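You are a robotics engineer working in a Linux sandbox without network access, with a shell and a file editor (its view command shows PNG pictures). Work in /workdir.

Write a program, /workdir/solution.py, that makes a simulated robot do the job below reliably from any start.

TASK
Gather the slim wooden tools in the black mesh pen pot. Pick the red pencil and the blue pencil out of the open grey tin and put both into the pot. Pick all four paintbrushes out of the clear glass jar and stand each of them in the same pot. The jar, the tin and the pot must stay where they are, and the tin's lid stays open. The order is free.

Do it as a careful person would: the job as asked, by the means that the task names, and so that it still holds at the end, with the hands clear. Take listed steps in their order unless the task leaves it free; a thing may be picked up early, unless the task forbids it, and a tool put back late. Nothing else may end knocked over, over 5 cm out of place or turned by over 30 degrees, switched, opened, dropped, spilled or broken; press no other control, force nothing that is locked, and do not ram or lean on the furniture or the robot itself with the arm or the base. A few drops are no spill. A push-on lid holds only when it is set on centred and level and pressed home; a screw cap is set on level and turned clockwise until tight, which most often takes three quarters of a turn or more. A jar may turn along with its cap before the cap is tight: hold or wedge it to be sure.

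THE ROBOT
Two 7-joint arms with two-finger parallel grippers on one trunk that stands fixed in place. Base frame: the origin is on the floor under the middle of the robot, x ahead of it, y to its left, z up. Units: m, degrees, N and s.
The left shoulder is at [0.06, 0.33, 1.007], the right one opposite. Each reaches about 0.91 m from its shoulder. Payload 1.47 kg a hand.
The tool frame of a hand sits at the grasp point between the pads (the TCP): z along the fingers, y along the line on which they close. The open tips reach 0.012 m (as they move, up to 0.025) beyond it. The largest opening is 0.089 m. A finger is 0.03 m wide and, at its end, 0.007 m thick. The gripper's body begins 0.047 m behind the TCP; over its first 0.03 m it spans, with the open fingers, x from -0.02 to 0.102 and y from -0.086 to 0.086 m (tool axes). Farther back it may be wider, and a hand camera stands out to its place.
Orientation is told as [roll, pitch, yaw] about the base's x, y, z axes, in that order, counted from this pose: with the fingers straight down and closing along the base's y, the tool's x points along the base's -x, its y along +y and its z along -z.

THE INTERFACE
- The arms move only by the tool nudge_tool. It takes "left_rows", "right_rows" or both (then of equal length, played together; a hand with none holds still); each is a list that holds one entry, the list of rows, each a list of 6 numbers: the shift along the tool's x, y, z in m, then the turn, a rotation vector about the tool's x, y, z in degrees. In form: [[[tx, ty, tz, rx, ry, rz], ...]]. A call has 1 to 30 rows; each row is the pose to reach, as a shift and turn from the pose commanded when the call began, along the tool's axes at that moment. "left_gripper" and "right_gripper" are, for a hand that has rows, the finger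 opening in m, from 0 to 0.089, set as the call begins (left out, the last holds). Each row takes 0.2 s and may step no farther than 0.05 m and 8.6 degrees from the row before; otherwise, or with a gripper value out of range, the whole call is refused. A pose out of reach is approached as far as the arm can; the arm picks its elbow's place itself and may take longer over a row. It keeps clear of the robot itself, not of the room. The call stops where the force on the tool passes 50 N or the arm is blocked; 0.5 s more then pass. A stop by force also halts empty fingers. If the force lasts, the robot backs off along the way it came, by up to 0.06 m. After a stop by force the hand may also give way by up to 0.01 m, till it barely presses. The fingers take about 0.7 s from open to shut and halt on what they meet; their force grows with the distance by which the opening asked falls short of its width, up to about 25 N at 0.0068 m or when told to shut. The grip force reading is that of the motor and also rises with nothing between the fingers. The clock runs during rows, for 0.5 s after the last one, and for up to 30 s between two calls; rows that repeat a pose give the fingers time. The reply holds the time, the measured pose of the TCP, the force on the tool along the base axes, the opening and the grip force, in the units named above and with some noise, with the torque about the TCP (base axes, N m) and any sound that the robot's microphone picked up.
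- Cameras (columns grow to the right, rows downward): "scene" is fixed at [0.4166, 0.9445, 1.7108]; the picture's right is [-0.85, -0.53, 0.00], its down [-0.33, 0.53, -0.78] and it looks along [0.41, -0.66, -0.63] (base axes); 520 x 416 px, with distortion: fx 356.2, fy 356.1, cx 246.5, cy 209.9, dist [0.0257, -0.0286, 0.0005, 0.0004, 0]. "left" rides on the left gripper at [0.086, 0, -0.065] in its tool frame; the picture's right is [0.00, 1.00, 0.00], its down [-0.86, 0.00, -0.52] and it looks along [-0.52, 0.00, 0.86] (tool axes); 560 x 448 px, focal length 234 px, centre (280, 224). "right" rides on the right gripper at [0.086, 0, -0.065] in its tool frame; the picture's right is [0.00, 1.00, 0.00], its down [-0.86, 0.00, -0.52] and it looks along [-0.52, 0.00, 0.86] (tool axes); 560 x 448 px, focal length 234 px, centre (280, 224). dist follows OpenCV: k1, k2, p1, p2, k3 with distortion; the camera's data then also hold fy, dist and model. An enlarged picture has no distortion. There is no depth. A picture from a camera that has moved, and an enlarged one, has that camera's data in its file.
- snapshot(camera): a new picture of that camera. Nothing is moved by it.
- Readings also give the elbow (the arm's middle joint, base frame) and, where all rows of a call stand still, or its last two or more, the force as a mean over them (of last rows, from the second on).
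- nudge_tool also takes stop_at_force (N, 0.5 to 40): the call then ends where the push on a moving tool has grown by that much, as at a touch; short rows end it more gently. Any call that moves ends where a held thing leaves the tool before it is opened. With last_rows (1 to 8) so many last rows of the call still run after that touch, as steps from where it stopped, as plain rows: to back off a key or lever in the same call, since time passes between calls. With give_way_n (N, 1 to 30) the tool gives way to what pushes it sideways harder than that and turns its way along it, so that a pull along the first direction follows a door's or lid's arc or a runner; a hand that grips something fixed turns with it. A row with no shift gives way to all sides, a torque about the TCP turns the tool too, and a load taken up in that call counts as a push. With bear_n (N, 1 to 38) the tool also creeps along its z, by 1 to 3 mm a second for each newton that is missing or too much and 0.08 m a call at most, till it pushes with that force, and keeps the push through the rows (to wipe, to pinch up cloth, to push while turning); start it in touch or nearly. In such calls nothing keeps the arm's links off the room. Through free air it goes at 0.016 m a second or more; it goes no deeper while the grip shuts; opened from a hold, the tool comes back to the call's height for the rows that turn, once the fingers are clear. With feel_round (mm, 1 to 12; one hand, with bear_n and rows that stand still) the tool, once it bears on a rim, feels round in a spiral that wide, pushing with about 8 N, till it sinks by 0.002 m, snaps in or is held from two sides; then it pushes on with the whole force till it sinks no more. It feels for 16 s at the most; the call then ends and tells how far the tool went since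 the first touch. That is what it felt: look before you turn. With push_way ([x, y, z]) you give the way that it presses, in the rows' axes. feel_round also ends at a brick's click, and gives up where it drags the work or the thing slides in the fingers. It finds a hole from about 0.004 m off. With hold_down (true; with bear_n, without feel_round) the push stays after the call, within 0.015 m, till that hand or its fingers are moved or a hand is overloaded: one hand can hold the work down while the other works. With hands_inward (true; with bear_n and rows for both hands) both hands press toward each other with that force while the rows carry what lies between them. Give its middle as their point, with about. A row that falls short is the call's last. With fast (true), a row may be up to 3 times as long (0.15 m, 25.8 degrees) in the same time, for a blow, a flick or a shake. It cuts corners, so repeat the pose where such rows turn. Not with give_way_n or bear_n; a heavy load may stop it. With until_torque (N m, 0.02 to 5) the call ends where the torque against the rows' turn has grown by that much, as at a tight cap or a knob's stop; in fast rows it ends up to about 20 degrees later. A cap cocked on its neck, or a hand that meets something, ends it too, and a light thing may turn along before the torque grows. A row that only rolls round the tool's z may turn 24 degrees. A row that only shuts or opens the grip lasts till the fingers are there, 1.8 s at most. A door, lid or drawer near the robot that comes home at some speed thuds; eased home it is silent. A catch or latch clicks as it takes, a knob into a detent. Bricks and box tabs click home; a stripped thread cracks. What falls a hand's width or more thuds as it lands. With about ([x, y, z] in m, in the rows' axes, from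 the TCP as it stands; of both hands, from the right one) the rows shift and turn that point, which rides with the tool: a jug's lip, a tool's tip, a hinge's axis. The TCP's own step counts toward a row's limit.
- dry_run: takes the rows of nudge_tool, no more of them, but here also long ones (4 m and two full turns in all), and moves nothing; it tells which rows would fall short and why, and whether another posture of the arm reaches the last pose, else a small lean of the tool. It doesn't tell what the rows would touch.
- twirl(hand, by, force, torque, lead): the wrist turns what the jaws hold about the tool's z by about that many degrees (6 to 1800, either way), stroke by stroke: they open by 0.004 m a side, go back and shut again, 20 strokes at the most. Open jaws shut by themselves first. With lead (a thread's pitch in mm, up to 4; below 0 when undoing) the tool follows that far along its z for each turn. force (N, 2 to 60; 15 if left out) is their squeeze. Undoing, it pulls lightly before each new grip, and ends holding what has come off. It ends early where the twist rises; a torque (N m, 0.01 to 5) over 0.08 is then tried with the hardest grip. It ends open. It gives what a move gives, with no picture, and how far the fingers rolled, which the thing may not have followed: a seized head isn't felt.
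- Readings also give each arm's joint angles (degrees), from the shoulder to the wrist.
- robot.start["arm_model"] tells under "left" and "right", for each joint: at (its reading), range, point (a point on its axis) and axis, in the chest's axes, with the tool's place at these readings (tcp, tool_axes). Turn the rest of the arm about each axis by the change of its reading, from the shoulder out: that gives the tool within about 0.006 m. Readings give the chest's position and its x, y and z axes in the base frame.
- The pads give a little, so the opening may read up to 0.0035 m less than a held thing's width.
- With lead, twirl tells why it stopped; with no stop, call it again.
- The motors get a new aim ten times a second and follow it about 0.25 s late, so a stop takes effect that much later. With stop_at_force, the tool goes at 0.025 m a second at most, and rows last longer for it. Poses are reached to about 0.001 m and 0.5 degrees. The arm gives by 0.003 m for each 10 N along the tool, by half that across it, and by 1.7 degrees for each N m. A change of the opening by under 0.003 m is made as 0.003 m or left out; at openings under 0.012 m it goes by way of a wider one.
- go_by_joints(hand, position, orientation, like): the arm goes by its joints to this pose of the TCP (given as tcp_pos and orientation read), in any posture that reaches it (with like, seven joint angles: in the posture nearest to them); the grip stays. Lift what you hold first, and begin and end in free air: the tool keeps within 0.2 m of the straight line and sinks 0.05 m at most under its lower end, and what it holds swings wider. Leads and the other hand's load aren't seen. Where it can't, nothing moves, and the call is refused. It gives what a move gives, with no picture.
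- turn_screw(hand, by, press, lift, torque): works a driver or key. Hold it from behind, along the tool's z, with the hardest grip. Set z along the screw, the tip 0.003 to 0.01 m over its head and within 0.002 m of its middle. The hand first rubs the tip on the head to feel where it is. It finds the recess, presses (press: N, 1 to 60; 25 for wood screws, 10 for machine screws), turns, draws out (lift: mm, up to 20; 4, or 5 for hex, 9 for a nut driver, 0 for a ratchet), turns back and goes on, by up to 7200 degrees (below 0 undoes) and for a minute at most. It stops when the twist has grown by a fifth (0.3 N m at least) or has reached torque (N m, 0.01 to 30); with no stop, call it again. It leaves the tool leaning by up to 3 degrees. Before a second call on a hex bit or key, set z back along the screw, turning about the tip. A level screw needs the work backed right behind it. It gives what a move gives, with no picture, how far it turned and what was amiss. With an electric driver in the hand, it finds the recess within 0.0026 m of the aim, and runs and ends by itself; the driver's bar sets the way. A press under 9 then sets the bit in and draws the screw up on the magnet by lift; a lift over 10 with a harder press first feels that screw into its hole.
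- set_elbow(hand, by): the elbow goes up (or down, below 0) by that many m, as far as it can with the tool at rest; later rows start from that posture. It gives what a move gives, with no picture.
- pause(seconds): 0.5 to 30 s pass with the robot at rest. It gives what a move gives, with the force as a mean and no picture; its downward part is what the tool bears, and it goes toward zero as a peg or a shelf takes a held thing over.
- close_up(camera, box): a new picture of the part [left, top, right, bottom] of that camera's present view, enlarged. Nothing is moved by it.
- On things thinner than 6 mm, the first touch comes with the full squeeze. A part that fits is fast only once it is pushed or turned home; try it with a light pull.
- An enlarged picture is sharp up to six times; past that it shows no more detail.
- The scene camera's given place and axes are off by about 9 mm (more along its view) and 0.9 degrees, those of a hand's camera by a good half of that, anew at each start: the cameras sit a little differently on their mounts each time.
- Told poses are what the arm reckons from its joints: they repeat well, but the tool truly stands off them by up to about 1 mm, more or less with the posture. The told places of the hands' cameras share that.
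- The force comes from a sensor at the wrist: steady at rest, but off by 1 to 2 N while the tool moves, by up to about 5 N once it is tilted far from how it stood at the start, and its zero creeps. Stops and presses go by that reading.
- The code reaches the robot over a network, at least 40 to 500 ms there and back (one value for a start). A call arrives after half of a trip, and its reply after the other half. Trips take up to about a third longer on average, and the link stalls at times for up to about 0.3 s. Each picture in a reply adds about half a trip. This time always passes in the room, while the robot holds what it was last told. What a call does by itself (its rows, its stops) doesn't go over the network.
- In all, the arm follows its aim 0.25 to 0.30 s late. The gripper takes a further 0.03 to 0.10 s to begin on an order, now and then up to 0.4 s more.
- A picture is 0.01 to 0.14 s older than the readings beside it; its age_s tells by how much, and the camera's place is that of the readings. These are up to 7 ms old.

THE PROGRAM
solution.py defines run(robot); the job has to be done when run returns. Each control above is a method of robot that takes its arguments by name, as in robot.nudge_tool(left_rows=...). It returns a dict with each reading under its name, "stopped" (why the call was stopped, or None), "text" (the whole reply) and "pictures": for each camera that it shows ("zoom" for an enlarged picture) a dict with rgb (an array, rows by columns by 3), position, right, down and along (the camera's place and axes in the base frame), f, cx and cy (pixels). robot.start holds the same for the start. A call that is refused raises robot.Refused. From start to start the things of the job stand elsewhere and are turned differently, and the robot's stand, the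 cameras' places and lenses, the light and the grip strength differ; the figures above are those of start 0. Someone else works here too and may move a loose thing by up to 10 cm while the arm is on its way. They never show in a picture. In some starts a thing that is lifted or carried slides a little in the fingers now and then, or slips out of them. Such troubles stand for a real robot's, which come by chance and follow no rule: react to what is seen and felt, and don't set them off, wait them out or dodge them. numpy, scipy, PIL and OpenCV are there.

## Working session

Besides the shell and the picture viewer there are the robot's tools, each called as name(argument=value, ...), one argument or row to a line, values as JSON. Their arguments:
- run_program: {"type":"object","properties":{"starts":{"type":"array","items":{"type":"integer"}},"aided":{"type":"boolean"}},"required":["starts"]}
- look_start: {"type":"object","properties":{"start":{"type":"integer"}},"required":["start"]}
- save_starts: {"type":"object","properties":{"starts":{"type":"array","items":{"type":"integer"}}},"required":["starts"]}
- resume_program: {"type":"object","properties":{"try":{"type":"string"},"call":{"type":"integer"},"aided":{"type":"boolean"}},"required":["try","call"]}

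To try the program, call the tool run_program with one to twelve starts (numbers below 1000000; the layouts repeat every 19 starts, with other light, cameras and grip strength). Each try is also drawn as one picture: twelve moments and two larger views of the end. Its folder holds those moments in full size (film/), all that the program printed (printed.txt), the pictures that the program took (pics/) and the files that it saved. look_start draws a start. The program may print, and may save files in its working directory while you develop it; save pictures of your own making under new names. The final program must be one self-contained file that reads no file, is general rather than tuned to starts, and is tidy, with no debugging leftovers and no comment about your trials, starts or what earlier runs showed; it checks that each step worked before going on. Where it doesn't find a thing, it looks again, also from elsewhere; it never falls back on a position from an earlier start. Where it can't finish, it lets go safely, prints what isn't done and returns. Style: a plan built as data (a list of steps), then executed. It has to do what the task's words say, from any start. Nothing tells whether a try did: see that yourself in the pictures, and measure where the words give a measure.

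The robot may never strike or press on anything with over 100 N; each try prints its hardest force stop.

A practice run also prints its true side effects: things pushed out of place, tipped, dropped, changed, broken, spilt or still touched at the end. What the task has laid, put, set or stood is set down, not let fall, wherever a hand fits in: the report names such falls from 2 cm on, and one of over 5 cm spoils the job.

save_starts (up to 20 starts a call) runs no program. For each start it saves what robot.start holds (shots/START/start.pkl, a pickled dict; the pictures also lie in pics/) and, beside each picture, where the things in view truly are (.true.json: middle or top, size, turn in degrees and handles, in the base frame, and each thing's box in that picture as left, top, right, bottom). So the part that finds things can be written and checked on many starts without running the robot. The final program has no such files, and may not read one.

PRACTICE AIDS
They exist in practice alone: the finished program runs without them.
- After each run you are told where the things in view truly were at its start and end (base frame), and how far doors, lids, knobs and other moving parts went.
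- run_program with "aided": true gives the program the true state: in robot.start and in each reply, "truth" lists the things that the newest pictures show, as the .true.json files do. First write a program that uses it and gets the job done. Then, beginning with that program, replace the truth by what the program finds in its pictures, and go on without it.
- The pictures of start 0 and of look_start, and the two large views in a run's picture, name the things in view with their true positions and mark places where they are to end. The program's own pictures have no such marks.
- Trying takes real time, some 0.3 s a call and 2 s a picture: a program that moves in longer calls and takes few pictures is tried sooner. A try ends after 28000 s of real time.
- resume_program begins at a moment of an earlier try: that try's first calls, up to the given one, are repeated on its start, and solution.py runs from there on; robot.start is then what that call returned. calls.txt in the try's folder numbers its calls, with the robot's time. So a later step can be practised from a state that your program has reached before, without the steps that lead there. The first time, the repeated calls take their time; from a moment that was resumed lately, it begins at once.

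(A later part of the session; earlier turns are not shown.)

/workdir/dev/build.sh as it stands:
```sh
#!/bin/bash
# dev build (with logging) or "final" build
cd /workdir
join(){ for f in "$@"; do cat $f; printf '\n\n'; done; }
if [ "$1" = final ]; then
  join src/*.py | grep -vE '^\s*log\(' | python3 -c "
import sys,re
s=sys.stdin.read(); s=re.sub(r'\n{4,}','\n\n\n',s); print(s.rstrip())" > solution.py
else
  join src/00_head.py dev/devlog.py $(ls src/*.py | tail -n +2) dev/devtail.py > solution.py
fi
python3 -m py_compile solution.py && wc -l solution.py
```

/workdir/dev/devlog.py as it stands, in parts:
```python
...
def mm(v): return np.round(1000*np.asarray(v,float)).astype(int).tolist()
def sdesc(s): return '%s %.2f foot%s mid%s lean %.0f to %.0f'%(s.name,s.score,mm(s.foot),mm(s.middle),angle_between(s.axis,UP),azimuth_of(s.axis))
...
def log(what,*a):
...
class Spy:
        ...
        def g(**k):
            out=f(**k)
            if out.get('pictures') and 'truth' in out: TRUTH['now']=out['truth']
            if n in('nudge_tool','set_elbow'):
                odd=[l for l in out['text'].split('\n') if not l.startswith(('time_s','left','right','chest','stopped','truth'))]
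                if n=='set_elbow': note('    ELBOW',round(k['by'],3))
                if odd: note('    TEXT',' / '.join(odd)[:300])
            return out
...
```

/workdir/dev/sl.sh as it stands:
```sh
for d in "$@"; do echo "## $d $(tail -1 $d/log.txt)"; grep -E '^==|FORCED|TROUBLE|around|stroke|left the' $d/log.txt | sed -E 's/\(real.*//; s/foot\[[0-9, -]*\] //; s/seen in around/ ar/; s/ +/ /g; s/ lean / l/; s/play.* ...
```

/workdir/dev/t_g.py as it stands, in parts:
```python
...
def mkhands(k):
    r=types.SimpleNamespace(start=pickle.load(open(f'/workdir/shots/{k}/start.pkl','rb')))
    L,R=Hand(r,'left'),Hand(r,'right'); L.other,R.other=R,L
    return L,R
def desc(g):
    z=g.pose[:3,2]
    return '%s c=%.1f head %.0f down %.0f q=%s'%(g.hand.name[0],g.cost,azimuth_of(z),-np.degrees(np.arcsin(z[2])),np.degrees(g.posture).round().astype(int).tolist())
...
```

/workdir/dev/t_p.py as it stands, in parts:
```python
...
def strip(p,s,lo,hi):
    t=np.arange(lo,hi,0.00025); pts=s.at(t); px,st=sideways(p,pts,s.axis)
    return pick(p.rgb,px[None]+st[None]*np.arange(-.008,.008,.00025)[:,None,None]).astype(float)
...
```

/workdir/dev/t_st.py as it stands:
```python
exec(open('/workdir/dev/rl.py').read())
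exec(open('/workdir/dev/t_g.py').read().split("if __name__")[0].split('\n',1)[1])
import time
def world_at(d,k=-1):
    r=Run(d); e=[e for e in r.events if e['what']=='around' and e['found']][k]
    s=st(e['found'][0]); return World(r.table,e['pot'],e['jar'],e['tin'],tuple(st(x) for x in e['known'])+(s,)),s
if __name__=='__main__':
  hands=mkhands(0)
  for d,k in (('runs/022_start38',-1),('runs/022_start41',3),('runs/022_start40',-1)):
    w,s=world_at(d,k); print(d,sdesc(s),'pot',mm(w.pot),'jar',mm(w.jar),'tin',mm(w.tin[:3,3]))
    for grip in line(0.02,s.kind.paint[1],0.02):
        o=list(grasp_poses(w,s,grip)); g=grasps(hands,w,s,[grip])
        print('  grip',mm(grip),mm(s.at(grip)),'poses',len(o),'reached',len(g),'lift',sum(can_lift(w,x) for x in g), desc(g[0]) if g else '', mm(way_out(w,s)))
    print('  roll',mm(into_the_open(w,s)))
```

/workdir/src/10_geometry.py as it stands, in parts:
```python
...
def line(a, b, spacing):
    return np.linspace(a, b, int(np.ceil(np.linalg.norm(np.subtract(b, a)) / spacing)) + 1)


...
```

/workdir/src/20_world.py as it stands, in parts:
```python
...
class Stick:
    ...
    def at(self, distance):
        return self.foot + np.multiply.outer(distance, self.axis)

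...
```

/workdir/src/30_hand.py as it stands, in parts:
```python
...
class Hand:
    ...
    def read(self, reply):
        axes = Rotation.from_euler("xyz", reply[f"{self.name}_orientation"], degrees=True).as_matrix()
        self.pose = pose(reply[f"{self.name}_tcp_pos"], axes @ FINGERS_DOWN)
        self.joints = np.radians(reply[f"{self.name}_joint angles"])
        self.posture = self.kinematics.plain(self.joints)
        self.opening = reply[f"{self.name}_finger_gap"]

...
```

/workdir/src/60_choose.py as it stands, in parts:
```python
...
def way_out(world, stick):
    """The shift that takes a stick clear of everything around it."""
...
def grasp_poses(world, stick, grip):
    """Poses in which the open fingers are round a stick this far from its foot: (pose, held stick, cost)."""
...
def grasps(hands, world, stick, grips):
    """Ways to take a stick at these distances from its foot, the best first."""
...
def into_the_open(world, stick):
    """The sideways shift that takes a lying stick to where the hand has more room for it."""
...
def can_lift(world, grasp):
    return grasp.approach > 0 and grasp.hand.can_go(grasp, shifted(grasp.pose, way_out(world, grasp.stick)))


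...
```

run_program(
  starts=[55],
  aided=true,
)

```text
start 55: the program ran to its end; ended at 76 s after 24 calls; force stops 0; side effects: none; picture: runs/026_start55/film.png
truly, at the start (base frame, m): art brush middle [0.581, -0.23, 0.926], turned -72.0 degrees; pen pot top [0.612, -0.044, 0.804], turned -100.0 degrees; display stand middle [1.203, 0.605, 0.935], turned -90.0 degrees; art brush middle [0.592, -0.224, 0.926], turned -40.0 degrees; art brush middle [0.597, -0.207, 0.926], turned 7.0 degrees; art brush middle [0.59, -0.197, 0.924], turned 4.0 degrees; pencil middle [0.572, 0.27, 0.806], turned -90.0 degrees; pencil middle [0.538, 0.27, 0.806], turned -90.0 degrees; brush jar middle [0.575, -0.21, 0.875], turned -90.0 degrees; pen pot middle [0.612, -0.044, 0.849], turned -100.0 degrees; cash tin lid middle [0.656, 0.27, 0.924], turned to 105.0 degrees (shut 0.0, open 105.0); cash tin middle [0.572, 0.27, 0.829], turned -90.0 degrees
truly, at the end (base frame, m): art brush middle [0.581, -0.23, 0.926], turned -72.0 degrees; pen pot top [0.612, -0.044, 0.804], turned -100.0 degrees; display stand middle [1.203, 0.605, 0.935], turned -90.0 degrees; art brush middle [0.592, -0.224, 0.926], turned -40.0 degrees; art brush middle [0.597, -0.207, 0.926], turned 7.0 degrees; art brush middle [0.59, -0.197, 0.924], turned 4.0 degrees; pencil middle [0.572, 0.27, 0.806], turned -90.0 degrees; pencil middle [0.538, 0.27, 0.806], turned -90.0 degrees; cash tin lid middle [0.656, 0.27, 0.924], turned to 105.0 degrees (shut 0.0, open 105.0); brush jar middle [0.575, -0.21, 0.875], turned -90.0 degrees; cash tin middle [0.572, 0.27, 0.829], turned -90.0 degrees
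truly, parts that move: cash tin lid turns from 0 (shut) to 105 (open) degrees: 105 at the start, 105 to 105 on the way, 105 at the end; tag topper punch lever turns from 0 (shut) to 11 (open) degrees: -0 at the start, -0 to -0 on the way, -0 at the end
```

```bash
cd /workdir; cut -c1-200 runs/026_start55/log.txt | sed -E 's/gap.*F \[[^]]*\]//' | grep -v '\[\]'
```

```text
    play l t=4.1 [419, 450, 1171] miss 1.2 0.2  [14, -22, -32, 104, 3, 92, -75]  
    ELBOW 0.044
    play r t=5.7 [399, -233, 1110] miss 0.5 0.1  [45, -26, -22, 116, -10, 88, -154]  
    play r t=9.8 [420, -450, 1170] miss 0.3 0.2  [14, -22, -32, 104, 3, 92, -76]  
forced
    play r t=12.9 [645, -237, 1237] miss 0.8 0.2  [128, -23, -130, 81, 60, 81, -83]  
    play r t=15.4 [596, -224, 996] miss 2.5 0.2  [126, -27, -133, 112, 64, 71, -116]  
    play r t=19.9 [576, -468, 1247] miss 0.4 0.1  [105, 0, -120, 78, 0, 80, 0]  
  UNWOUND
    play r t=23.1 [624, -482, 1233] miss 0.4 0.1  [-14, 10, -1, 68, 0, 80, 0]  
    play r t=27.7 [599, -224, 997] miss 1.2 0.2  [-19, 20, 6, 111, 76, 84, -120]  
travel True
    play r t=31.0 [420, -450, 1170] miss 0.7 0.2  [-32, -18, 3, 103, 16, 94, -88]  
forced
    play r t=35.9 [696, -70, 1198] miss 0.3 0.2  [174, -48, -91, 58, -94, 98, 44]  
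    ELBOW 0.05
    play r t=37.0 [695, -70, 1198] miss 0.5 0.1  [175, -43, -102, 58, -84, 92, 44]  
    play r t=38.2 [694, -50, 1186] miss 109.0 24.3  [175, -52, -88, 60, -100, 99, 46]  
    ELBOW 0.059
    play r t=39.1 [694, -50, 1187] miss 0.4 0.1  [175, -50, -90, 60, -97, 97, 46]  
    play r t=43.5 [574, -468, 1248] miss 1.7 0.5  [108, -53, -55, 74, -71, 110, 34]  
    ELBOW 0.093
    play r t=45.2 [574, -469, 1247] miss 1.7 0.3  [76, -11, -81, 79, -14, 81, 9]  
  UNWOUND
    play r t=48.6 [625, -481, 1234] miss 1.1 0.3  [-15, 10, 1, 68, 0, 80, 0]  
    play r t=52.5 [696, 22, 1106] miss 1.7 0.5  [34, 24, 5, 84, -71, 47, 84]  
travel True
    play r t=57.3 [420, -450, 1170] miss 0.2 0.4  [2, -20, -24, 103, 7, 92, -79]  
forced
    play r t=61.6 [396, -133, 1256] miss 0.2 0.2  [125, -40, -34, 115, 98, -86, -31]  
    play r t=65.5 [470, -325, 1096] miss 1.5 0.3  [106, -76, -48, 110, 122, -78, -120]  
    ELBOW 0.169
    play r t=67.2 [470, -326, 1096] miss 0.4 0.1  [82, -37, -72, 103, 174, -57, -166]  
travel True
    ELBOW 0.033
    play r t=68.2 [470, -325, 1096] miss 0.7 0.2  [82, -37, -73, 103, 174, -57, -166]  
    play r t=73.8 [551, -383, 1381] miss 1.1 0.2  [36, -30, -41, 104, 36, 46, -94]  
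    play r t=76.2 [420, -450, 1171] miss 1.1 0.2  [19, -23, -35, 103, 2, 92, -74]  
end real 87 s
```

```bash
cd /workdir; cat > dev/short.py <<'E'
import re,glob,sys,collections
C=collections.Counter()
for f in sorted(glob.glob('/workdir/runs/*/log.txt')):
    n=f.split('/')[3]
    if n<sys.argv[1] or n[:3] in('024','025','026','015','016','017','018','019','020','021'): continue
    L=open(f).read().split('\n'); shown=0
    for i,l in enumerate(L):
        if 'TROUBLE' in l:
            C[re.sub(r'(red|blue|black) ','',l.strip())]+=1
            if 'stopped on its way' in l:
                prev=[x for x in L[max(0,i-4):i]]
                if any('FORCED' in x or 'the held' in x for x in prev): continue
                shown+=1
                if shown<3: print(n,[x for x in prev if 'play' in x][-1].strip()[:230])
for k,v in C.most_common(): print(v,k)
E
python3 dev/short.py 013
```

```text
023_start55 play r t=1826.8 [688, -57, 1204] miss 113.6 12.6 gap 0.0067 F [0.1, 0.3, 1.3] [175, -50, -88, 58, -97, 99, 44]
023_start55 play r t=1849.3 [687, -54, 1202] miss 80.7 22.8 gap 0.0067 F [0.7, 0.5, 1.0] [176, -50, -88, 58, -97, 99, 44]
92 TROUBLE there is no place to lay the pencil down
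92 TROUBLE there is no room to take the pencil
73 TROUBLE the right hand was stopped on its way
33 TROUBLE the left hand was stopped on its way
19 TROUBLE there is no room to take the brush
12 TROUBLE the pencil slipped out
8 TROUBLE there is no way to take the pencil
8 TROUBLE the brush slipped out
5 TROUBLE the pot or the held tool has moved
3 TROUBLE the fingers did not close on the pencil alone
3 TROUBLE there is no clear way for the left hand
3 TROUBLE the brush did not go down into the pot
2 TROUBLE the pencil has been moved
1 TROUBLE the left hand finds no places to look from
1 TROUBLE it is not seen
1 TROUBLE the pot and the held tool are not both seen
1 TROUBLE there is no clear way for the right hand
```

```bash
cd /workdir; grep -E 'grasp|raking|FORCED|TROUBLE' runs/023_start55/log.txt | sed -n 3,9p | cut -c1-220; cat > /tmp/t.py <<'E'
exec(open('/workdir/dev/t_st.py').read().split("if __name__=='__main__':\n  hands")[0])
hands=mkhands(0)
for d,k in (('runs/023_start55',3),('runs/023_start50',-1),('runs/023_start53',3),('runs/023_start46',1),('runs/023_start48',5)):
    w,s=world_at(d,k); print(d,sdesc(s),'pot',mm(w.pot),'jar',mm(w.jar),'tin',mm(w.tin[:3,3]))
    for grip in [0.008]+list(line(0.02,s.kind.paint[1],0.02))[:4]:
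        o=list(grasp_poses(w,s,grip)); g=grasps(hands,w,s,[grip])
        print('  grip',mm(grip),mm(s.at(grip)),'poses',len(o),'reached',len(g),'lift',sum(can_lift(w,x) for x in g), desc(g[0]) if g else '', mm(way_out(w,s)))
    print('  roll',mm(into_the_open(w,s)))
E
dev/build.sh; python3 /tmp/t.py
```

```text
  TROUBLE the blue pencil slipped out
  grasp left c=5.8 at [542, 228, 827] head -180 down 86 q=[9, 18, 3, 118, 0, 48, -78] | grip 128.0 slant 0.0 way 1 depth 3.8 | red pencil 0.88 foot[540, 356, 805] mid[540, 270, 805] lean 90 to -90 (real 299)
FORCED SLIP red pencil 1.00 foot[649, -54, 927] mid[684, -49, 1006] lean 25 to 9
  TROUBLE the red pencil slipped out
  grasp right c=12.0 at [757, -62, 828] head 16 down 76 q=[23, 55, -2, 61, 1, 50, 40] | grip 79.6 slant -12.0 way 1 depth 0.5 | red pencil 0.99 foot[687, -36, 801] mid[769, -62, 801] lean 90 to -17 (real 460)
FORCED SLIP red pencil 0.99 foot[687, -37, 895] mid[769, -63, 895] lean 90 to -18
  TROUBLE the right hand was stopped on its way
1956 solution.py
runs/023_start55 red pencil 0.92 foot[686, -36, 801] mid[769, -61, 802] lean 90 to -17 pot [615, -44, 799] jar [575, -210, 799] tin [573, 271, 799]
  grip 8 [694, -38, 801] poses 22 reached 0 lift 0  [0, 0, 120]
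  grip 20 [705, -41, 801] poses 23 reached 0 lift 0  [0, 0, 120]
  grip 40 [724, -47, 801] poses 36 reached 0 lift 0  [0, 0, 120]
  grip 60 [743, -53, 801] poses 51 reached 0 lift 0  [0, 0, 120]
  grip 80 [762, -59, 802] poses 63 reached 0 lift 0  [0, 0, 120]
  roll [0, 0, 0]
runs/023_start50 red brush 1.14 foot[798, -68, 799] mid[870, -154, 801] lean 89 to -50 pot [695, -87, 800] jar [625, -210, 800] tin [620, 271, 800]
  grip 8 [803, -74, 799] poses 26 reached 0 lift 0  [0, 0, 50]
  grip 20 [811, -83, 799] poses 37 reached 0 lift 0  [0, 0, 50]
  grip 38 [823, -97, 799] poses 42 reached 0 lift 0  [0, 0, 50]
  grip 56 [834, -111, 800] poses 54 reached 0 lift 0  [0, 0, 50]
  grip 74 [846, -125, 800] poses 66 reached 0 lift 0  [0, 0, 50]
  roll [0, 0, 0]
runs/023_start53 blue pencil 0.96 foot[788, 239, 805] mid[824, 318, 801] lean 92 to 65 pot [629, 107, 800] jar [625, -210, 800] tin [621, 269, 800]
  grip 8 [791, 246, 805] poses 76 reached 0 lift 0  [0, 0, 50]
  grip 20 [796, 257, 804] poses 80 reached 0 lift 0  [0, 0, 50]
  grip 40 [805, 275, 803] poses 86 reached 0 lift 0  [0, 0, 50]
  grip 60 [813, 293, 802] poses 88 reached 0 lift 0  [0, 0, 50]
  grip 80 [821, 311, 802] poses 90 reached 0 lift 0  [0, 0, 50]
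  roll [0, 0, 0]
runs/023_start46 blue pencil 0.94 foot[804, 155, 805] mid[882, 191, 804] lean 91 to 25 pot [698, 101, 800] jar [574, -210, 800] tin [571, 269, 800]
  grip 8 [811, 158, 805] poses 72 reached 0 lift 0  [0, 0, 50]
  grip 20 [822, 163, 805] poses 72 reached 0 lift 0  [0, 0, 50]
  grip 40 [840, 172, 804] poses 81 reached 0 lift 0  [0, 0, 50]
  grip 60 [858, 180, 804] poses 90 reached 0 lift 0  [0, 0, 50]
  grip 80 [876, 189, 804] poses 90 reached 0 lift 0  [0, 0, 50]
  roll [0, 0, 0]
runs/023_start48 red pencil 0.98 foot[839, 144, 807] mid[920, 115, 805] lean 91 to -19 pot [747, 133, 799] jar [625, -210, 799] tin [621, 270, 799]
  grip 8 [847, 141, 807] poses 64 reached 0 lift 0  [0, 0, 50]
  grip 20 [858, 137, 807] poses 67 reached 0 lift 0  [0, 0, 50]
  grip 40 [877, 130, 806] poses 74 reached 0 lift 0  [0, 0, 50]
  grip 60 [895, 124, 806] poses 82 reached 0 lift 0  [0, 0, 50]
  grip 80 [914, 117, 805] poses 90 reached 0 lift 0  [0, 0, 50]
  roll [0, 0, 0]
```

run_program(
  starts=[56,57,58,59,60,61,62,63,64,65,66,67],
  aided=true,
)

```text
start 56: the program ran to its end; ended at 1698 s after 690 calls; force stops 0; side effects: none; picture: runs/027_start56/film.png
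truly, at the start (base frame, m): art brush middle [0.631, -0.23, 0.926], turned -72.0 degrees; display stand middle [1.22, 0.599, 0.935], turned 87.0 degrees; art brush middle [0.642, -0.224, 0.926], turned -40.0 degrees; art brush middle [0.647, -0.207, 0.926], turned 7.0 degrees; art brush middle [0.64, -0.197, 0.924], turned 4.0 degrees; pencil middle [0.622, 0.27, 0.806], turned -90.0 degrees; pencil middle [0.588, 0.27, 0.806], turned -90.0 degrees; cash tin lid middle [0.706, 0.27, 0.924], turned to 105.0 degrees (shut 0.0, open 105.0); pen pot middle [0.671, 0.062, 0.849], turned 151.0 degrees; cash tin middle [0.622, 0.27, 0.829], turned -90.0 degrees
truly, at the end (base frame, m): art brush middle [0.702, 0.064, 0.897], turned 16.0 degrees; display stand middle [1.22, 0.599, 0.935], turned 87.0 degrees; art brush middle [0.702, 0.057, 0.899], turned 11.0 degrees; art brush middle [0.788, 0.022, 0.808], turned -179.0 degrees; art brush middle [0.693, 0.085, 0.899], turned 18.0 degrees; pencil middle [0.686, 0.067, 0.876], turned 19.0 degrees; pencil middle [0.684, 0.074, 0.876], turned 19.0 degrees; cash tin lid middle [0.706, 0.27, 0.924], turned to 105.0 degrees (shut 0.0, open 105.0); brush jar middle [0.625, -0.21, 0.875], turned -90.0 degrees; cash tin middle [0.622, 0.27, 0.829], turned -90.0 degrees
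truly, parts that move: cash tin lid turns from 0 (shut) to 105 (open) degrees: 105 at the start, 105 to 105 on the way, 105 at the end; tag topper punch lever turns from 0 (shut) to 11 (open) degrees: -0 at the start, -0 to -0 on the way, -0 at the end

start 57: the program ran to its end; ended at 949 s after 397 calls; force stops 0; side effects: none; picture: runs/027_start57/film.png
truly, at the start (base frame, m): art brush middle [0.681, -0.28, 0.926], turned -72.0 degrees; pen pot top [0.579, -0.202, 0.804], turned 10.0 degrees; display stand middle [1.288, 0.561, 0.935], turned 101.0 degrees; art brush middle [0.692, -0.274, 0.926], turned -40.0 degrees; art brush middle [0.697, -0.257, 0.926], turned 7.0 degrees; art brush middle [0.69, -0.247, 0.924], turned 4.0 degrees; pencil middle [0.672, 0.22, 0.806], turned -90.0 degrees; pencil middle [0.638, 0.22, 0.806], turned -90.0 degrees; cash tin middle [0.672, 0.22, 0.829], turned -90.0 degrees; cash tin lid middle [0.756, 0.22, 0.924], turned to 105.0 degrees (shut 0.0, open 105.0)
truly, at the end (base frame, m): art brush middle [0.607, -0.219, 0.9], turned -4.0 degrees; pen pot top [0.579, -0.202, 0.804], turned 10.0 degrees; display stand middle [1.288, 0.561, 0.935], turned 101.0 degrees; art brush middle [0.609, -0.211, 0.898], turned -1.0 degrees; art brush middle [0.607, -0.19, 0.899], turned 4.0 degrees; art brush middle [0.606, -0.182, 0.899], turned 7.0 degrees; pencil middle [0.595, -0.198, 0.876], turned 2.0 degrees; pencil middle [0.595, -0.205, 0.876], turned 2.0 degrees; pen pot middle [0.579, -0.202, 0.849], turned 10.0 degrees; brush jar middle [0.675, -0.26, 0.875], turned -90.0 degrees
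truly, parts that move: cash tin lid turns from 0 (shut) to 105 (open) degrees: 105 at the start, 105 to 105 on the way, 105 at the end; tag topper punch lever turns from 0 (shut) to 11 (open) degrees: -0 at the start, -0 to -0 on the way, -0 at the end

start 58: the program ran to its end; ended at 644 s after 269 calls; force stops 0; side effects: none; picture: runs/027_start58/film.png
truly, at the start (base frame, m): art brush middle [0.631, -0.23, 0.926], turned -72.0 degrees; pen pot top [0.556, 0.093, 0.804], turned -180.0 degrees; display stand middle [1.253, 0.605, 0.935], turned -90.0 degrees; art brush middle [0.642, -0.224, 0.926], turned -40.0 degrees; art brush middle [0.647, -0.207, 0.926], turned 7.0 degrees; art brush middle [0.64, -0.197, 0.924], turned 4.0 degrees; pencil middle [0.622, 0.27, 0.806], turned -90.0 degrees; pencil middle [0.588, 0.27, 0.806], turned -90.0 degrees; pen pot middle [0.556, 0.093, 0.849], turned -180.0 degrees; cash tin lid middle [0.706, 0.27, 0.924], turned to 105.0 degrees (shut 0.0, open 105.0); cash tin middle [0.622, 0.27, 0.829], turned -90.0 degrees; brush jar middle [0.625, -0.21, 0.875], turned -90.0 degrees
truly, at the end (base frame, m): art brush middle [0.583, 0.109, 0.897], turned 19.0 degrees; pen pot top [0.556, 0.093, 0.804], turned -180.0 degrees; display stand middle [1.253, 0.605, 0.935], turned -90.0 degrees; art brush middle [0.572, 0.122, 0.9], turned 27.0 degrees; art brush middle [0.589, 0.088, 0.9], turned 19.0 degrees; art brush middle [0.577, 0.116, 0.899], turned 22.0 degrees; pencil middle [0.571, 0.097, 0.876], turned 18.0 degrees; pencil middle [0.574, 0.09, 0.876], turned 18.0 degrees; cash tin lid middle [0.706, 0.27, 0.924], turned to 105.0 degrees (shut 0.0, open 105.0); brush jar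 middle [0.625, -0.21, 0.875], turned -90.0 degrees; cash tin middle [0.622, 0.27, 0.829], turned -90.0 degrees
truly, parts that move: cash tin lid turns from 0 (shut) to 105 (open) degrees: 105 at the start, 105 to 105 on the way, 105 at the end; tag topper punch lever turns from 0 (shut) to 11 (open) degrees: -0 at the start, -0 to -0 on the way, -0 at the end

start 59: the program ran to its end; ended at 653 s after 270 calls; force stops 0; side effects: none; picture: runs/027_start59/film.png
truly, at the start (base frame, m): art brush middle [0.631, -0.18, 0.926], turned -72.0 degrees; pen pot top [0.664, 0.021, 0.804], turned 79.0 degrees; display stand middle [1.242, 0.699, 0.935], turned 88.0 degrees; art brush middle [0.642, -0.174, 0.926], turned -40.0 degrees; art brush middle [0.647, -0.157, 0.926], turned 7.0 degrees; art brush middle [0.64, -0.147, 0.924], turned 4.0 degrees; pencil middle [0.622, 0.32, 0.806], turned -90.0 degrees; pencil middle [0.588, 0.32, 0.806], turned -90.0 degrees; pen pot middle [0.664, 0.021, 0.849], turned 79.0 degrees; cash tin lid middle [0.706, 0.32, 0.924], turned to 105.0 degrees (shut 0.0, open 105.0); cash tin middle [0.622, 0.32, 0.829], turned -90.0 degrees
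truly, at the end (base frame, m): art brush middle [0.69, 0.041, 0.899], turned 11.0 degrees; pen pot top [0.664, 0.021, 0.804], turned 79.0 degrees; display stand middle [1.242, 0.699, 0.935], turned 88.0 degrees; art brush middle [0.683, -0.005, 0.9], turned -35.0 degrees; art brush middle [0.689, 0.032, 0.904], turned 16.0 degrees; art brush middle [0.697, 0.016, 0.901], turned 19.0 degrees; pencil middle [0.681, 0.023, 0.876], turned 22.0 degrees; pencil middle [0.683, 0.016, 0.878], turned 23.0 degrees; cash tin lid middle [0.706, 0.32, 0.924], turned to 105.0 degrees (shut 0.0, open 105.0); cash tin middle [0.622, 0.32, 0.829], turned -90.0 degrees
truly, parts that move: cash tin lid turns from 0 (shut) to 105 (open) degrees: 105 at the start, 105 to 105 on the way, 105 at the end; tag topper punch lever turns from 0 (shut) to 11 (open) degrees: -0 at the start, -0 to -0 on the way, -0 at the end

start 60: the program ran to its end; ended at 701 s after 292 calls; force stops 0; side effects: none; picture: runs/027_start60/film.png
truly, at the start (base frame, m): art brush middle [0.681, -0.23, 0.926], turned -72.0 degrees; pen pot top [0.647, 0.079, 0.804], turned 141.0 degrees; display stand middle [1.303, 0.605, 0.935], turned -90.0 degrees; art brush middle [0.692, -0.224, 0.926], turned -40.0 degrees; art brush middle [0.697, -0.207, 0.926], turned 7.0 degrees; art brush middle [0.69, -0.197, 0.924], turned 4.0 degrees; pencil middle [0.672, 0.27, 0.806], turned -90.0 degrees; pencil middle [0.638, 0.27, 0.806], turned -90.0 degrees; pen pot middle [0.647, 0.079, 0.849], turned 141.0 degrees
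truly, at the end (base frame, m): art brush middle [0.669, 0.092, 0.897], turned 30.0 degrees; pen pot top [0.64, 0.081, 0.804], turned 140.0 degrees; display stand middle [1.303, 0.605, 0.935], turned -90.0 degrees; art brush middle [0.671, 0.084, 0.899], turned 25.0 degrees; art brush middle [0.653, 0.103, 0.901], turned 40.0 degrees; art brush middle [0.672, 0.075, 0.901], turned 20.0 degrees; pencil middle [0.653, 0.089, 0.876], turned 34.0 degrees; pencil middle [0.648, 0.101, 0.878], turned 26.0 degrees
truly, parts that move: cash tin lid turns from 0 (shut) to 105 (open) degrees: 105 at the start, 105 to 105 on the way, 105 at the end; tag topper punch lever turns from 0 (shut) to 11 (open) degrees: -0 at the start, -0 to -0 on the way, -0 at the end

start 61: the program ran to its end; ended at 668 s after 279 calls; force stops 0; side effects: none; picture: runs/027_start61/film.png
truly, at the start (base frame, m): art brush middle [0.581, -0.23, 0.926], turned -72.0 degrees; pen pot top [0.614, -0.044, 0.804], turned -52.0 degrees; display stand middle [1.203, 0.605, 0.935], turned -90.0 degrees; art brush middle [0.592, -0.224, 0.926], turned -40.0 degrees; art brush middle [0.597, -0.207, 0.926], turned 7.0 degrees; art brush middle [0.59, -0.197, 0.924], turned 4.0 degrees; pencil middle [0.572, 0.27, 0.806], turned -90.0 degrees; pencil middle [0.538, 0.27, 0.806], turned -90.0 degrees; brush jar middle [0.575, -0.21, 0.875], turned -90.0 degrees; cash tin lid middle [0.656, 0.27, 0.924], turned to 105.0 degrees (shut 0.0, open 105.0); pen pot middle [0.614, -0.044, 0.849], turned -52.0 degrees
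truly, at the end (base frame, m): art brush middle [0.641, -0.029, 0.897], turned 18.0 degrees; pen pot top [0.614, -0.044, 0.804], turned -52.0 degrees; display stand middle [1.203, 0.605, 0.935], turned -90.0 degrees; art brush middle [0.636, -0.022, 0.898], turned 21.0 degrees; art brush middle [0.645, -0.051, 0.9], turned 15.0 degrees; art brush middle [0.628, -0.013, 0.901], turned 29.0 degrees; pencil middle [0.63, -0.041, 0.876], turned 16.0 degrees; pencil middle [0.632, -0.048, 0.877], turned 17.0 degrees; cash tin lid middle [0.656, 0.27, 0.924], turned to 105.0 degrees (shut 0.0, open 105.0); brush jar middle [0.575, -0.21, 0.875], turned -90.0 degrees; cash tin middle [0.572, 0.27, 0.829], turned -90.0 degrees
truly, parts that move: cash tin lid turns from 0 (shut) to 105 (open) degrees: 105 at the start, 105 to 105 on the way, 105 at the end; tag topper punch lever turns from 0 (shut) to 11 (open) degrees: -0 at the start, -0 to -0 on the way, -0 at the end

start 62: the program ran to its end; ended at 657 s after 290 calls; force stops 0; side effects: none; picture: runs/027_start62/film.png
truly, at the start (base frame, m): art brush middle [0.631, -0.23, 0.926], turned -72.0 degrees; pen pot top [0.634, -0.064, 0.804], turned 83.0 degrees; display stand middle [1.235, 0.604, 0.935], turned 95.0 degrees; art brush middle [0.642, -0.224, 0.926], turned -40.0 degrees; art brush middle [0.647, -0.207, 0.926], turned 7.0 degrees; art brush middle [0.64, -0.197, 0.924], turned 4.0 degrees; pencil middle [0.622, 0.27, 0.806], turned -90.0 degrees; pencil middle [0.588, 0.27, 0.806], turned -90.0 degrees; brush jar middle [0.625, -0.21, 0.875], turned -90.0 degrees; pen pot middle [0.634, -0.064, 0.849], turned 83.0 degrees; cash tin lid middle [0.706, 0.27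, 0.924], turned to 105.0 degrees (shut 0.0, open 105.0); cash tin middle [0.622, 0.27, 0.829], turned -90.0 degrees
truly, at the end (base frame, m): art brush middle [0.647, -0.074, 0.898], turned 2.0 degrees; pen pot top [0.617, -0.065, 0.804], turned 83.0 degrees; display stand middle [1.235, 0.604, 0.935], turned 95.0 degrees; art brush middle [0.645, -0.083, 0.901], turned -4.0 degrees; art brush middle [0.646, -0.057, 0.898], turned 3.0 degrees; art brush middle [0.627, -0.094, 0.909], turned -51.0 degrees; pencil middle [0.635, -0.069, 0.876], turned 5.0 degrees; pencil middle [0.633, -0.05, 0.878], turned 5.0 degrees; cash tin lid middle [0.706, 0.27, 0.924], turned to 105.0 degrees (shut 0.0, open 105.0); brush jar middle [0.625, -0.21, 0.875], turned -90.0 degrees; cash tin middle [0.622, 0.27, 0.829], turned -90.0 degrees
truly, parts that move: cash tin lid turns from 0 (shut) to 105 (open) degrees: 105 at the start, 105 to 105 on the way, 105 at the end; tag topper punch lever turns from 0 (shut) to 11 (open) degrees: -0 at the start, -0 to -0 on the way, -0 at the end

start 63: the program ran to its end; ended at 2005 s after 905 calls; force stops 0; side effects: jar of brushes art brush1 on the floor; picture: runs/027_start63/film.png
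truly, at the start (base frame, m): art brush middle [0.581, -0.28, 0.926], turned -72.0 degrees; pen pot top [0.546, -0.049, 0.804], turned -58.0 degrees; display stand middle [1.203, 0.555, 0.935], turned -90.0 degrees; art brush middle [0.592, -0.274, 0.926], turned -40.0 degrees; art brush middle [0.597, -0.257, 0.926], turned 7.0 degrees; art brush middle [0.59, -0.247, 0.924], turned 4.0 degrees; pencil middle [0.572, 0.22, 0.806], turned -90.0 degrees; pencil middle [0.538, 0.22, 0.806], turned -90.0 degrees; pen pot middle [0.546, -0.049, 0.849], turned -58.0 degrees; cash tin lid middle [0.656, 0.22, 0.924], turned to 105.0 degrees (shut 0.0, open 105.0); cash tin middle [0.572, 0.22, 0.829], turned -90.0 degrees; brush jar middle [0.575, -0.26, 0.875], turned -90.0 degrees
truly, at the end (base frame, m): art brush middle [0.196, -0.24, 0.003], turned -7.0 degrees; pen pot top [0.546, -0.049, 0.804], turned -58.0 degrees; display stand middle [1.203, 0.555, 0.935], turned -90.0 degrees; art brush middle [0.573, -0.033, 0.897], turned 18.0 degrees; art brush middle [0.568, -0.025, 0.899], turned 20.0 degrees; art brush middle [0.574, -0.04, 0.897], turned 10.0 degrees; pencil middle [0.564, -0.057, 0.877], turned 11.0 degrees; pencil middle [0.563, -0.05, 0.876], turned 10.0 degrees; brush jar middle [0.575, -0.26, 0.875], turned -90.0 degrees; cash tin lid middle [0.657, 0.22, 0.924], turned to 105.0 degrees (shut 0.0, open 105.0); cash tin middle [0.573, 0.22, 0.829], turned -90.0 degrees
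truly, parts that move: cash tin lid turns from 0 (shut) to 105 (open) degrees: 105 at the start, 105 to 105 on the way, 105 at the end; tag topper punch lever turns from 0 (shut) to 11 (open) degrees: -0 at the start, -0 to -0 on the way, -0 at the end
Not done: stand paintbrush 4 of 4 in the pot: it is not seen

start 64: the program ran to its end; ended at 684 s after 280 calls; force stops 0; side effects: none; picture: runs/027_start64/film.png
truly, at the start (base frame, m): art brush middle [0.581, -0.23, 0.926], turned -72.0 degrees; pen pot top [0.631, -0.065, 0.804], turned -50.0 degrees; display stand middle [1.236, 0.654, 0.935], turned 91.0 degrees; art brush middle [0.592, -0.224, 0.926], turned -40.0 degrees; art brush middle [0.597, -0.207, 0.926], turned 7.0 degrees; art brush middle [0.59, -0.197, 0.924], turned 4.0 degrees; pencil middle [0.572, 0.27, 0.806], turned -90.0 degrees; pencil middle [0.538, 0.27, 0.806], turned -90.0 degrees; cash tin lid middle [0.656, 0.27, 0.924], turned to 105.0 degrees (shut 0.0, open 105.0); cash tin middle [0.572, 0.27, 0.829], turned -90.0 degrees; brush jar middle [0.575, -0.21, 0.875], turned -90.0 degrees; pen pot middle [0.631, -0.065, 0.849], turned -50.0 degrees
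truly, at the end (base frame, m): art brush middle [0.662, -0.067, 0.898], turned 17.0 degrees; pen pot top [0.631, -0.065, 0.804], turned -50.0 degrees; display stand middle [1.236, 0.654, 0.935], turned 91.0 degrees; art brush middle [0.662, -0.076, 0.901], turned 10.0 degrees; art brush middle [0.642, -0.035, 0.899], turned 46.0 degrees; art brush middle [0.63, -0.095, 0.897], turned -91.0 degrees; pencil middle [0.648, -0.065, 0.876], turned 20.0 degrees; pencil middle [0.645, -0.05, 0.878], turned 7.0 degrees; cash tin lid middle [0.656, 0.27, 0.924], turned to 105.0 degrees (shut 0.0, open 105.0); brush jar middle [0.575, -0.21, 0.875], turned -90.0 degrees; cash tin middle [0.572, 0.27, 0.829], turned -90.0 degrees
truly, parts that move: cash tin lid turns from 0 (shut) to 105 (open) degrees: 105 at the start, 105 to 105 on the way, 105 at the end; tag topper punch lever turns from 0 (shut) to 11 (open) degrees: -0 at the start, -0 to -0 on the way, -0 at the end

start 65: the program ran to its end; ended at 730 s after 283 calls; force stops 0; side effects: none; picture: runs/027_start65/film.png
truly, at the start (base frame, m): art brush middle [0.581, -0.23, 0.926], turned -72.0 degrees; display stand middle [1.203, 0.605, 0.935], turned -90.0 degrees; art brush middle [0.592, -0.224, 0.926], turned -40.0 degrees; art brush middle [0.597, -0.207, 0.926], turned 7.0 degrees; art brush middle [0.59, -0.197, 0.924], turned 4.0 degrees; pencil middle [0.572, 0.27, 0.806], turned -90.0 degrees; pencil middle [0.538, 0.27, 0.806], turned -90.0 degrees; brush jar middle [0.575, -0.21, 0.875], turned -90.0 degrees; cash tin lid middle [0.656, 0.27, 0.924], turned to 105.0 degrees (shut 0.0, open 105.0)
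truly, at the end (base frame, m): art brush middle [0.73, 0.101, 0.898], turned 17.0 degrees; pen pot top [0.699, 0.101, 0.804], turned -95.0 degrees; display stand middle [1.203, 0.605, 0.935], turned -90.0 degrees; art brush middle [0.722, 0.121, 0.899], turned 23.0 degrees; art brush middle [0.731, 0.092, 0.9], turned 16.0 degrees; art brush middle [0.718, 0.127, 0.9], turned 27.0 degrees; pencil middle [0.713, 0.11, 0.876], turned 20.0 degrees; pencil middle [0.715, 0.103, 0.876], turned 21.0 degrees; cash tin lid middle [0.656, 0.27, 0.924], turned to 105.0 degrees (shut 0.0, open 105.0); brush jar middle [0.575, -0.21, 0.875], turned -90.0 degrees; cash tin middle [0.572, 0.27, 0.829], turned -90.0 degrees
truly, parts that move: cash tin lid turns from 0 (shut) to 105 (open) degrees: 105 at the start, 105 to 105 on the way, 105 at the end; tag topper punch lever turns from 0 (shut) to 11 (open) degrees: -0 at the start, -0 to -0 on the way, -0 at the end

start 66: the program ran to its end; ended at 717 s after 280 calls; force stops 0; side effects: none; picture: runs/027_start66/film.png
truly, at the start (base frame, m): art brush middle [0.681, -0.23, 0.926], turned -72.0 degrees; pen pot top [0.575, -0.178, 0.804], turned -170.0 degrees; display stand middle [1.334, 0.611, 0.935], turned -94.0 degrees; art brush middle [0.692, -0.224, 0.926], turned -40.0 degrees; art brush middle [0.697, -0.207, 0.926], turned 7.0 degrees; art brush middle [0.69, -0.197, 0.924], turned 4.0 degrees; pencil middle [0.672, 0.27, 0.806], turned -90.0 degrees; pencil middle [0.638, 0.27, 0.806], turned -90.0 degrees
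truly, at the end (base frame, m): art brush middle [0.605, -0.168, 0.898], turned 1.0 degrees; pen pot top [0.575, -0.178, 0.804], turned -170.0 degrees; display stand middle [1.334, 0.611, 0.935], turned -94.0 degrees; art brush middle [0.604, -0.19, 0.899], turned -2.0 degrees; art brush middle [0.601, -0.16, 0.9], turned 7.0 degrees; art brush middle [0.602, -0.198, 0.901], turned -4.0 degrees; pencil middle [0.591, -0.176, 0.876], turned 1.0 degrees; pencil middle [0.591, -0.183, 0.876], turned 1.0 degrees
truly, parts that move: cash tin lid turns from 0 (shut) to 105 (open) degrees: 105 at the start, 105 to 105 on the way, 105 at the end; tag topper punch lever turns from 0 (shut) to 11 (open) degrees: -0 at the start, -0 to -0 on the way, -0 at the end

start 67: the program ran to its end; ended at 784 s after 306 calls; force stops 0; side effects: none; picture: runs/027_start67/film.png
truly, at the start (base frame, m): art brush middle [0.631, -0.23, 0.926], turned -72.0 degrees; pen pot top [0.747, 0.133, 0.804], turned 175.0 degrees; display stand middle [1.251, 0.586, 0.935], turned -109.0 degrees; art brush middle [0.642, -0.224, 0.926], turned -40.0 degrees; art brush middle [0.647, -0.207, 0.926], turned 7.0 degrees; art brush middle [0.64, -0.197, 0.924], turned 4.0 degrees; pencil middle [0.622, 0.27, 0.806], turned -90.0 degrees; pencil middle [0.588, 0.27, 0.806], turned -90.0 degrees; cash tin lid middle [0.706, 0.27, 0.924], turned to 105.0 degrees (shut 0.0, open 105.0); cash tin middle [0.622, 0.27, 0.829], turned -90.0 degrees
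truly, at the end (base frame, m): art brush middle [0.76, 0.161, 0.9], turned 42.0 degrees; pen pot top [0.747, 0.133, 0.804], turned 175.0 degrees; display stand middle [1.251, 0.586, 0.935], turned -109.0 degrees; art brush middle [0.778, 0.137, 0.899], turned 36.0 degrees; art brush middle [0.781, 0.131, 0.901], turned 28.0 degrees; art brush middle [0.775, 0.146, 0.897], turned 36.0 degrees; pencil middle [0.755, 0.149, 0.876], turned 39.0 degrees; pencil middle [0.76, 0.142, 0.876], turned 39.0 degrees; cash tin lid middle [0.706, 0.27, 0.924], turned to 105.0 degrees (shut 0.0, open 105.0); brush jar middle [0.625, -0.21, 0.875], turned -90.0 degrees; cash tin middle [0.622, 0.27, 0.829], turned -90.0 degrees
truly, parts that move: cash tin lid turns from 0 (shut) to 105 (open) degrees: 105 at the start, 105 to 105 on the way, 105 at the end; tag topper punch lever turns from 0 (shut) to 11 (open) degrees: -0 at the start, -0 to -0 on the way, -0 at the end
```

```bash
cd /workdir; W=600 bash dev/sl.sh runs/027_start* | grep -vE '^ \|== [a-z0-9, ]* $|^$' | cut -c1-600
```

```text
## runs/027_start56 end real 2397 s
 |== put pencil 2 of 2 into the pot  | REAL SLIP | TROUBLE the left hand was stopped on its way
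 |== stand paintbrush 3 of 4 in the pot  | REAL SLIP | TROUBLE the right hand was stopped on its way | ar blue pencil 0.86 mid[801, 25, 810] l87 to 2 | ar blue brush 1.18 mid[787, 24, 809] l94 to -178
 |== stand paintbrush 4 of 4 in the pot  | ar blue pencil 0.92 mid[811, 25, 810] l93 to -179 | ar blue brush 1.23 mid[786, 25, 809] l94 to -178 | TROUBLE there is no room to take the blue brush | ar blue pencil 0.93 mid[812, 25, 811] l94 to -178 | ar blue brush 1.26 mid[787, 24, 809] l94 to -178 | TROUBLE there is no room to take the blue brush | ar blue pencil 0.91 mid[813, 25, 810] l94 to -178 | ar blue brush 1.21 mid[788, 25, 809] l94 to -178 | TROUBLE there is no room to take the blue brush | ar blue pencil 0.93 mid[811, 25, 810] l93 to -178 | ar blue brush 1.23 mid[786, 25, 808] l94 to -1
## runs/027_start57 end real 1510 s
 |== stand paintbrush 1 of 4 in the pot  | TROUBLE the pot or the held tool has moved x3 | ar red pencil 0.92 mid[723, -24, 801] l90 to -89 | ar red brush 1.22 mid[723, -46, 805] l89 to -90
 |== stand paintbrush 2 of 4 in the pot  | ar red pencil 0.94 mid[723, -24, 802] l91 to -90 | ar red brush 1.23 mid[723, -46, 806] l88 to -90
 |== stand paintbrush 3 of 4 in the pot  | ar red pencil 0.91 mid[723, -24, 800] l91 to -90 | ar red brush 1.22 mid[723, -46, 805] l88 to -90
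 |== stand paintbrush 4 of 4 in the pot  | ar red pencil 0.92 mid[723, -25, 801] l89 to -90 | ar red brush 1.21 mid[723, -47, 805] l89 to -90
## runs/027_start58 end real 1147 s
## runs/027_start59 end real 1158 s
## runs/027_start60 end real 1222 s
 |== stand paintbrush 3 of 4 in the pot  | TROUBLE the blue brush did not go down into the pot
## runs/027_start61 end real 1140 s
## runs/027_start62 end real 1178 s
 |== stand paintbrush 3 of 4 in the pot  | TROUBLE the blue brush did not go down into the pot
## runs/027_start63 end real 2707 s
 |== put pencil 1 of 2 into the pot  | TROUBLE the fingers did not close on the blue pencil alone | REAL SLIP
 |== put pencil 2 of 2 into the pot  | stroke [-47, -1, 0] | TROUBLE there is no room to take the blue pencil
 |== stand paintbrush 2 of 4 in the pot  | REAL SLIP | TROUBLE the right hand was stopped on its way
 |== stand paintbrush 4 of 4 in the pot  | TROUBLE it is not seen x4 | ar black pencil 0.40 mid[928, 267, 835] l94 to -4 | TROUBLE it is not seen | ar red pencil 0.57 mid[561, -50, 879] l34 to 12 | ar black pencil 0.59 mid[835, -577, 806] l90 to 179 | TROUBLE it is not seen x6 | ar black pencil 0.60 mid[842, -577, 806] l90 to 180 | TROUBLE it is not seen x2 | ar red pencil 0.40 mid[551, -50, 863] l145 to -171 | ar black pencil 0.52 mid[653, 273, 941] l81 to 82 | TROUBLE it is not seen x3
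## runs/027_start64 end real 1150 s
## runs/027_start65 end real 1185 s
## runs/027_start66 end real 1212 s
## runs/027_start67 end real 1296 s
```

```bash
cd /workdir; grep -B7 -A1 'the held' runs/027_start63/log.txt | cut -c1-250 | head -30;  grep -B7 -A1 'the held' runs/027_start56/log.txt | cut -c1-250 | head -30
```

```text
    play l t=128.2 [572, 176, 878] miss 0.4 0.3 gap 0.0148 F [0.2, 0.0, 0.3] [11, 18, 6, 109, -2, 53, -72]  
  aim 0.89 side -0.1 along 0.0 pic 23
    play l t=131.3 [573, 176, 833] miss 0.6 0.2 gap 0.0148 F [0.0, 0.0, 0.3] [11, 22, 6, 112, -3, 46, -71]  
    play l t=134.7 [573, 176, 827] miss 4.1 0.2 gap 0.0148 F [0.1, 0.1, 0.6] [11, 22, 6, 112, -3, 46, -71] stopped in row 13 (left hand): the force on the tool changed by as much as was asked; the commanded pose now lies on the row's line, as far alo
    play l t=135.7 [573, 176, 827] miss 0.5 0.1 gap 0.0148 F [0.0, 0.0, 0.5] [11, 22, 6, 112, -3, 45, -71]  
    play l t=137.6 [573, 176, 826] miss 0.7 0.1 gap 0.0 F [0.3, 0.0, 0.5] [11, 22, 6, 112, -3, 45, -71]  
  TROUBLE the fingers did not close on the blue pencil alone
    play l t=138.5 [573, 177, 837] miss 120.9 0.3 gap 0.0 F [-0.1, 0.0, -0.1] [11, 21, 6, 112, -3, 47, -71] stopped in row 1 (left hand): the held thing left the tool; the commanded pose is now the measured one 
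    play r t=143.4 [421, -450, 1170] miss 0.9 0.2 gap 0.0889 F [0.3, -0.3, -0.6] [51, -38, -50, 103, -16, 94, -57]  
--
    play r t=548.7 [553, -176, 1004] miss 0.6 0.1 gap 0.0144 F [-1.9, -0.2, -0.6] [32, 37, 11, 76, -54, 115, 143]  
  aim 0.53 side 0.0 along 0.0 pic 86
    play r t=552.4 [554, -221, 984] miss 0.2 0.1 gap 0.0144 F [-1.9, -0.4, -0.7] [26, 32, 12, 87, -55, 108, 145]  
    play r t=554.3 [554, -221, 984] miss 0.2 0.1 gap 0.0074 F [-1.8, -0.4, -0.7] [26, 32, 12, 87, -55, 108, 145]  
    play r t=557.5 [528, -187, 1147] miss 0.8 0.1 gap 0.0074 F [-1.6, -0.3, -1.0] [34, 28, 11, 68, -59, 126, 129]  
  placing right c=2.2 at [576, -21, 979] head 11 down 59 q=[31, 8, 1, 117, -24, 28, 37] | grip 168.0 slant 36.0 way 1 depth 5.7 | red brush 0.98 foot[523, -39, 808] mid[565, -25, 912] lean 23 to 18 (real 954)
    TEXT heard: thud
    play r t=562.0 [597, -90, 1097] miss 76.3 38.2 gap 0.0 F [0.0, -0.2, -1.5] [21, 23, 23, 74, -43, 91, 74] stopped in row 14 (right hand): the held thing left the tool; the commanded pose is now the measured one heard: thud
  TROUBLE the right hand was stopped on its way
    play l t=223.8 [590, 230, 831] miss 0.4 0.2 gap 0.0152 F [-0.1, -0.2, -0.4] [35, 28, -28, 106, 17, 54, -91]  
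    play l t=226.4 [590, 230, 828] miss 6.7 0.2 gap 0.0148 F [-0.3, 0.1, 0.8] [35, 28, -28, 106, 17, 54, -91] stopped in row 9 (left hand): the force on the tool changed by as much as was asked; the commanded pose now lies on the row's line, as far a
    play l t=227.5 [591, 230, 828] miss 0.5 0.0 gap 0.0148 F [-0.2, -0.2, 0.5] [35, 28, -28, 106, 17, 54, -91]  
    play l t=229.4 [590, 229, 827] miss 0.6 0.0 gap 0.0068 F [0.0, 0.0, 0.1] [35, 28, -28, 106, 17, 54, -91]  
    play l t=231.5 [591, 229, 907] miss 0.6 0.5 gap 0.0068 F [0.0, 0.1, -0.2] [36, 22, -29, 100, 12, 65, -88]  
  placing left c=3.9 at [683, 78, 929] head 22 down 27 q=[40, 28, -9, 103, -86, 44, 121] | grip 128.0 slant 0.0 way 1 depth 3.8 | red pencil 0.94 foot[646, 63, 805] mid[682, 78, 882] lean 27 to 22 (real 401)
    TEXT heard: thud
    play l t=233.8 [591, 229, 986] miss 127.2 80.2 gap 0.0 F [-0.3, -0.1, -0.3] [35, 18, -29, 92, 9, 76, -86] stopped in row 5 (left hand): the held thing left the tool; the commanded pose is now the measured one heard: thud
  TROUBLE the left hand was stopped on its way
--
  aim 0.84 side 0.2 along 0.0 pic 95
    play r t=587.2 [648, -228, 998] miss 0.4 0.2 gap 0.0144 F [-0.2, 0.2, 0.3] [2, 28, -20, 100, 85, 91, -124]  
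    play r t=589.2 [648, -228, 998] miss 0.3 0.2 gap 0.0068 F [-0.6, 0.2, 0.5] [2, 28, -20, 100, 85, 91, -124]  
    play r t=593.4 [666, -231, 1238] miss 0.7 0.3 gap 0.0068 F [-0.4, 0.2, -0.1] [-1, 21, -18, 76, 84, 96, -94]  
  placing right c=3.6 at [695, 97, 984] head -5 down 33 q=[54, 39, -19, 80, -55, 33, 79] | grip 180.0 slant 12.0 way 1 depth 1.7 | blue brush 0.97 foot[647, 74, 805] mid[689, 87, 909] lean 23 to 18 (real 1037)
    play r t=598.9 [719, -69, 1096] miss 0.8 0.2 gap 0.0068 F [-0.4, 0.4, -0.1] [54, 36, -46, 66, 14, 60, 6]  
    TEXT heard: thud
    play r t=601.1 [712, 49, 1145] miss 79.7 5.8 gap 0.0 F [-0.5, 0.3, 0.1] [70, 42, -56, 66, 2, 45, 31] stopped in row 7 (right hand): the held thing left the tool; the commanded pose is now the measured one heard: thud
  TROUBLE the right hand was stopped on its way
```

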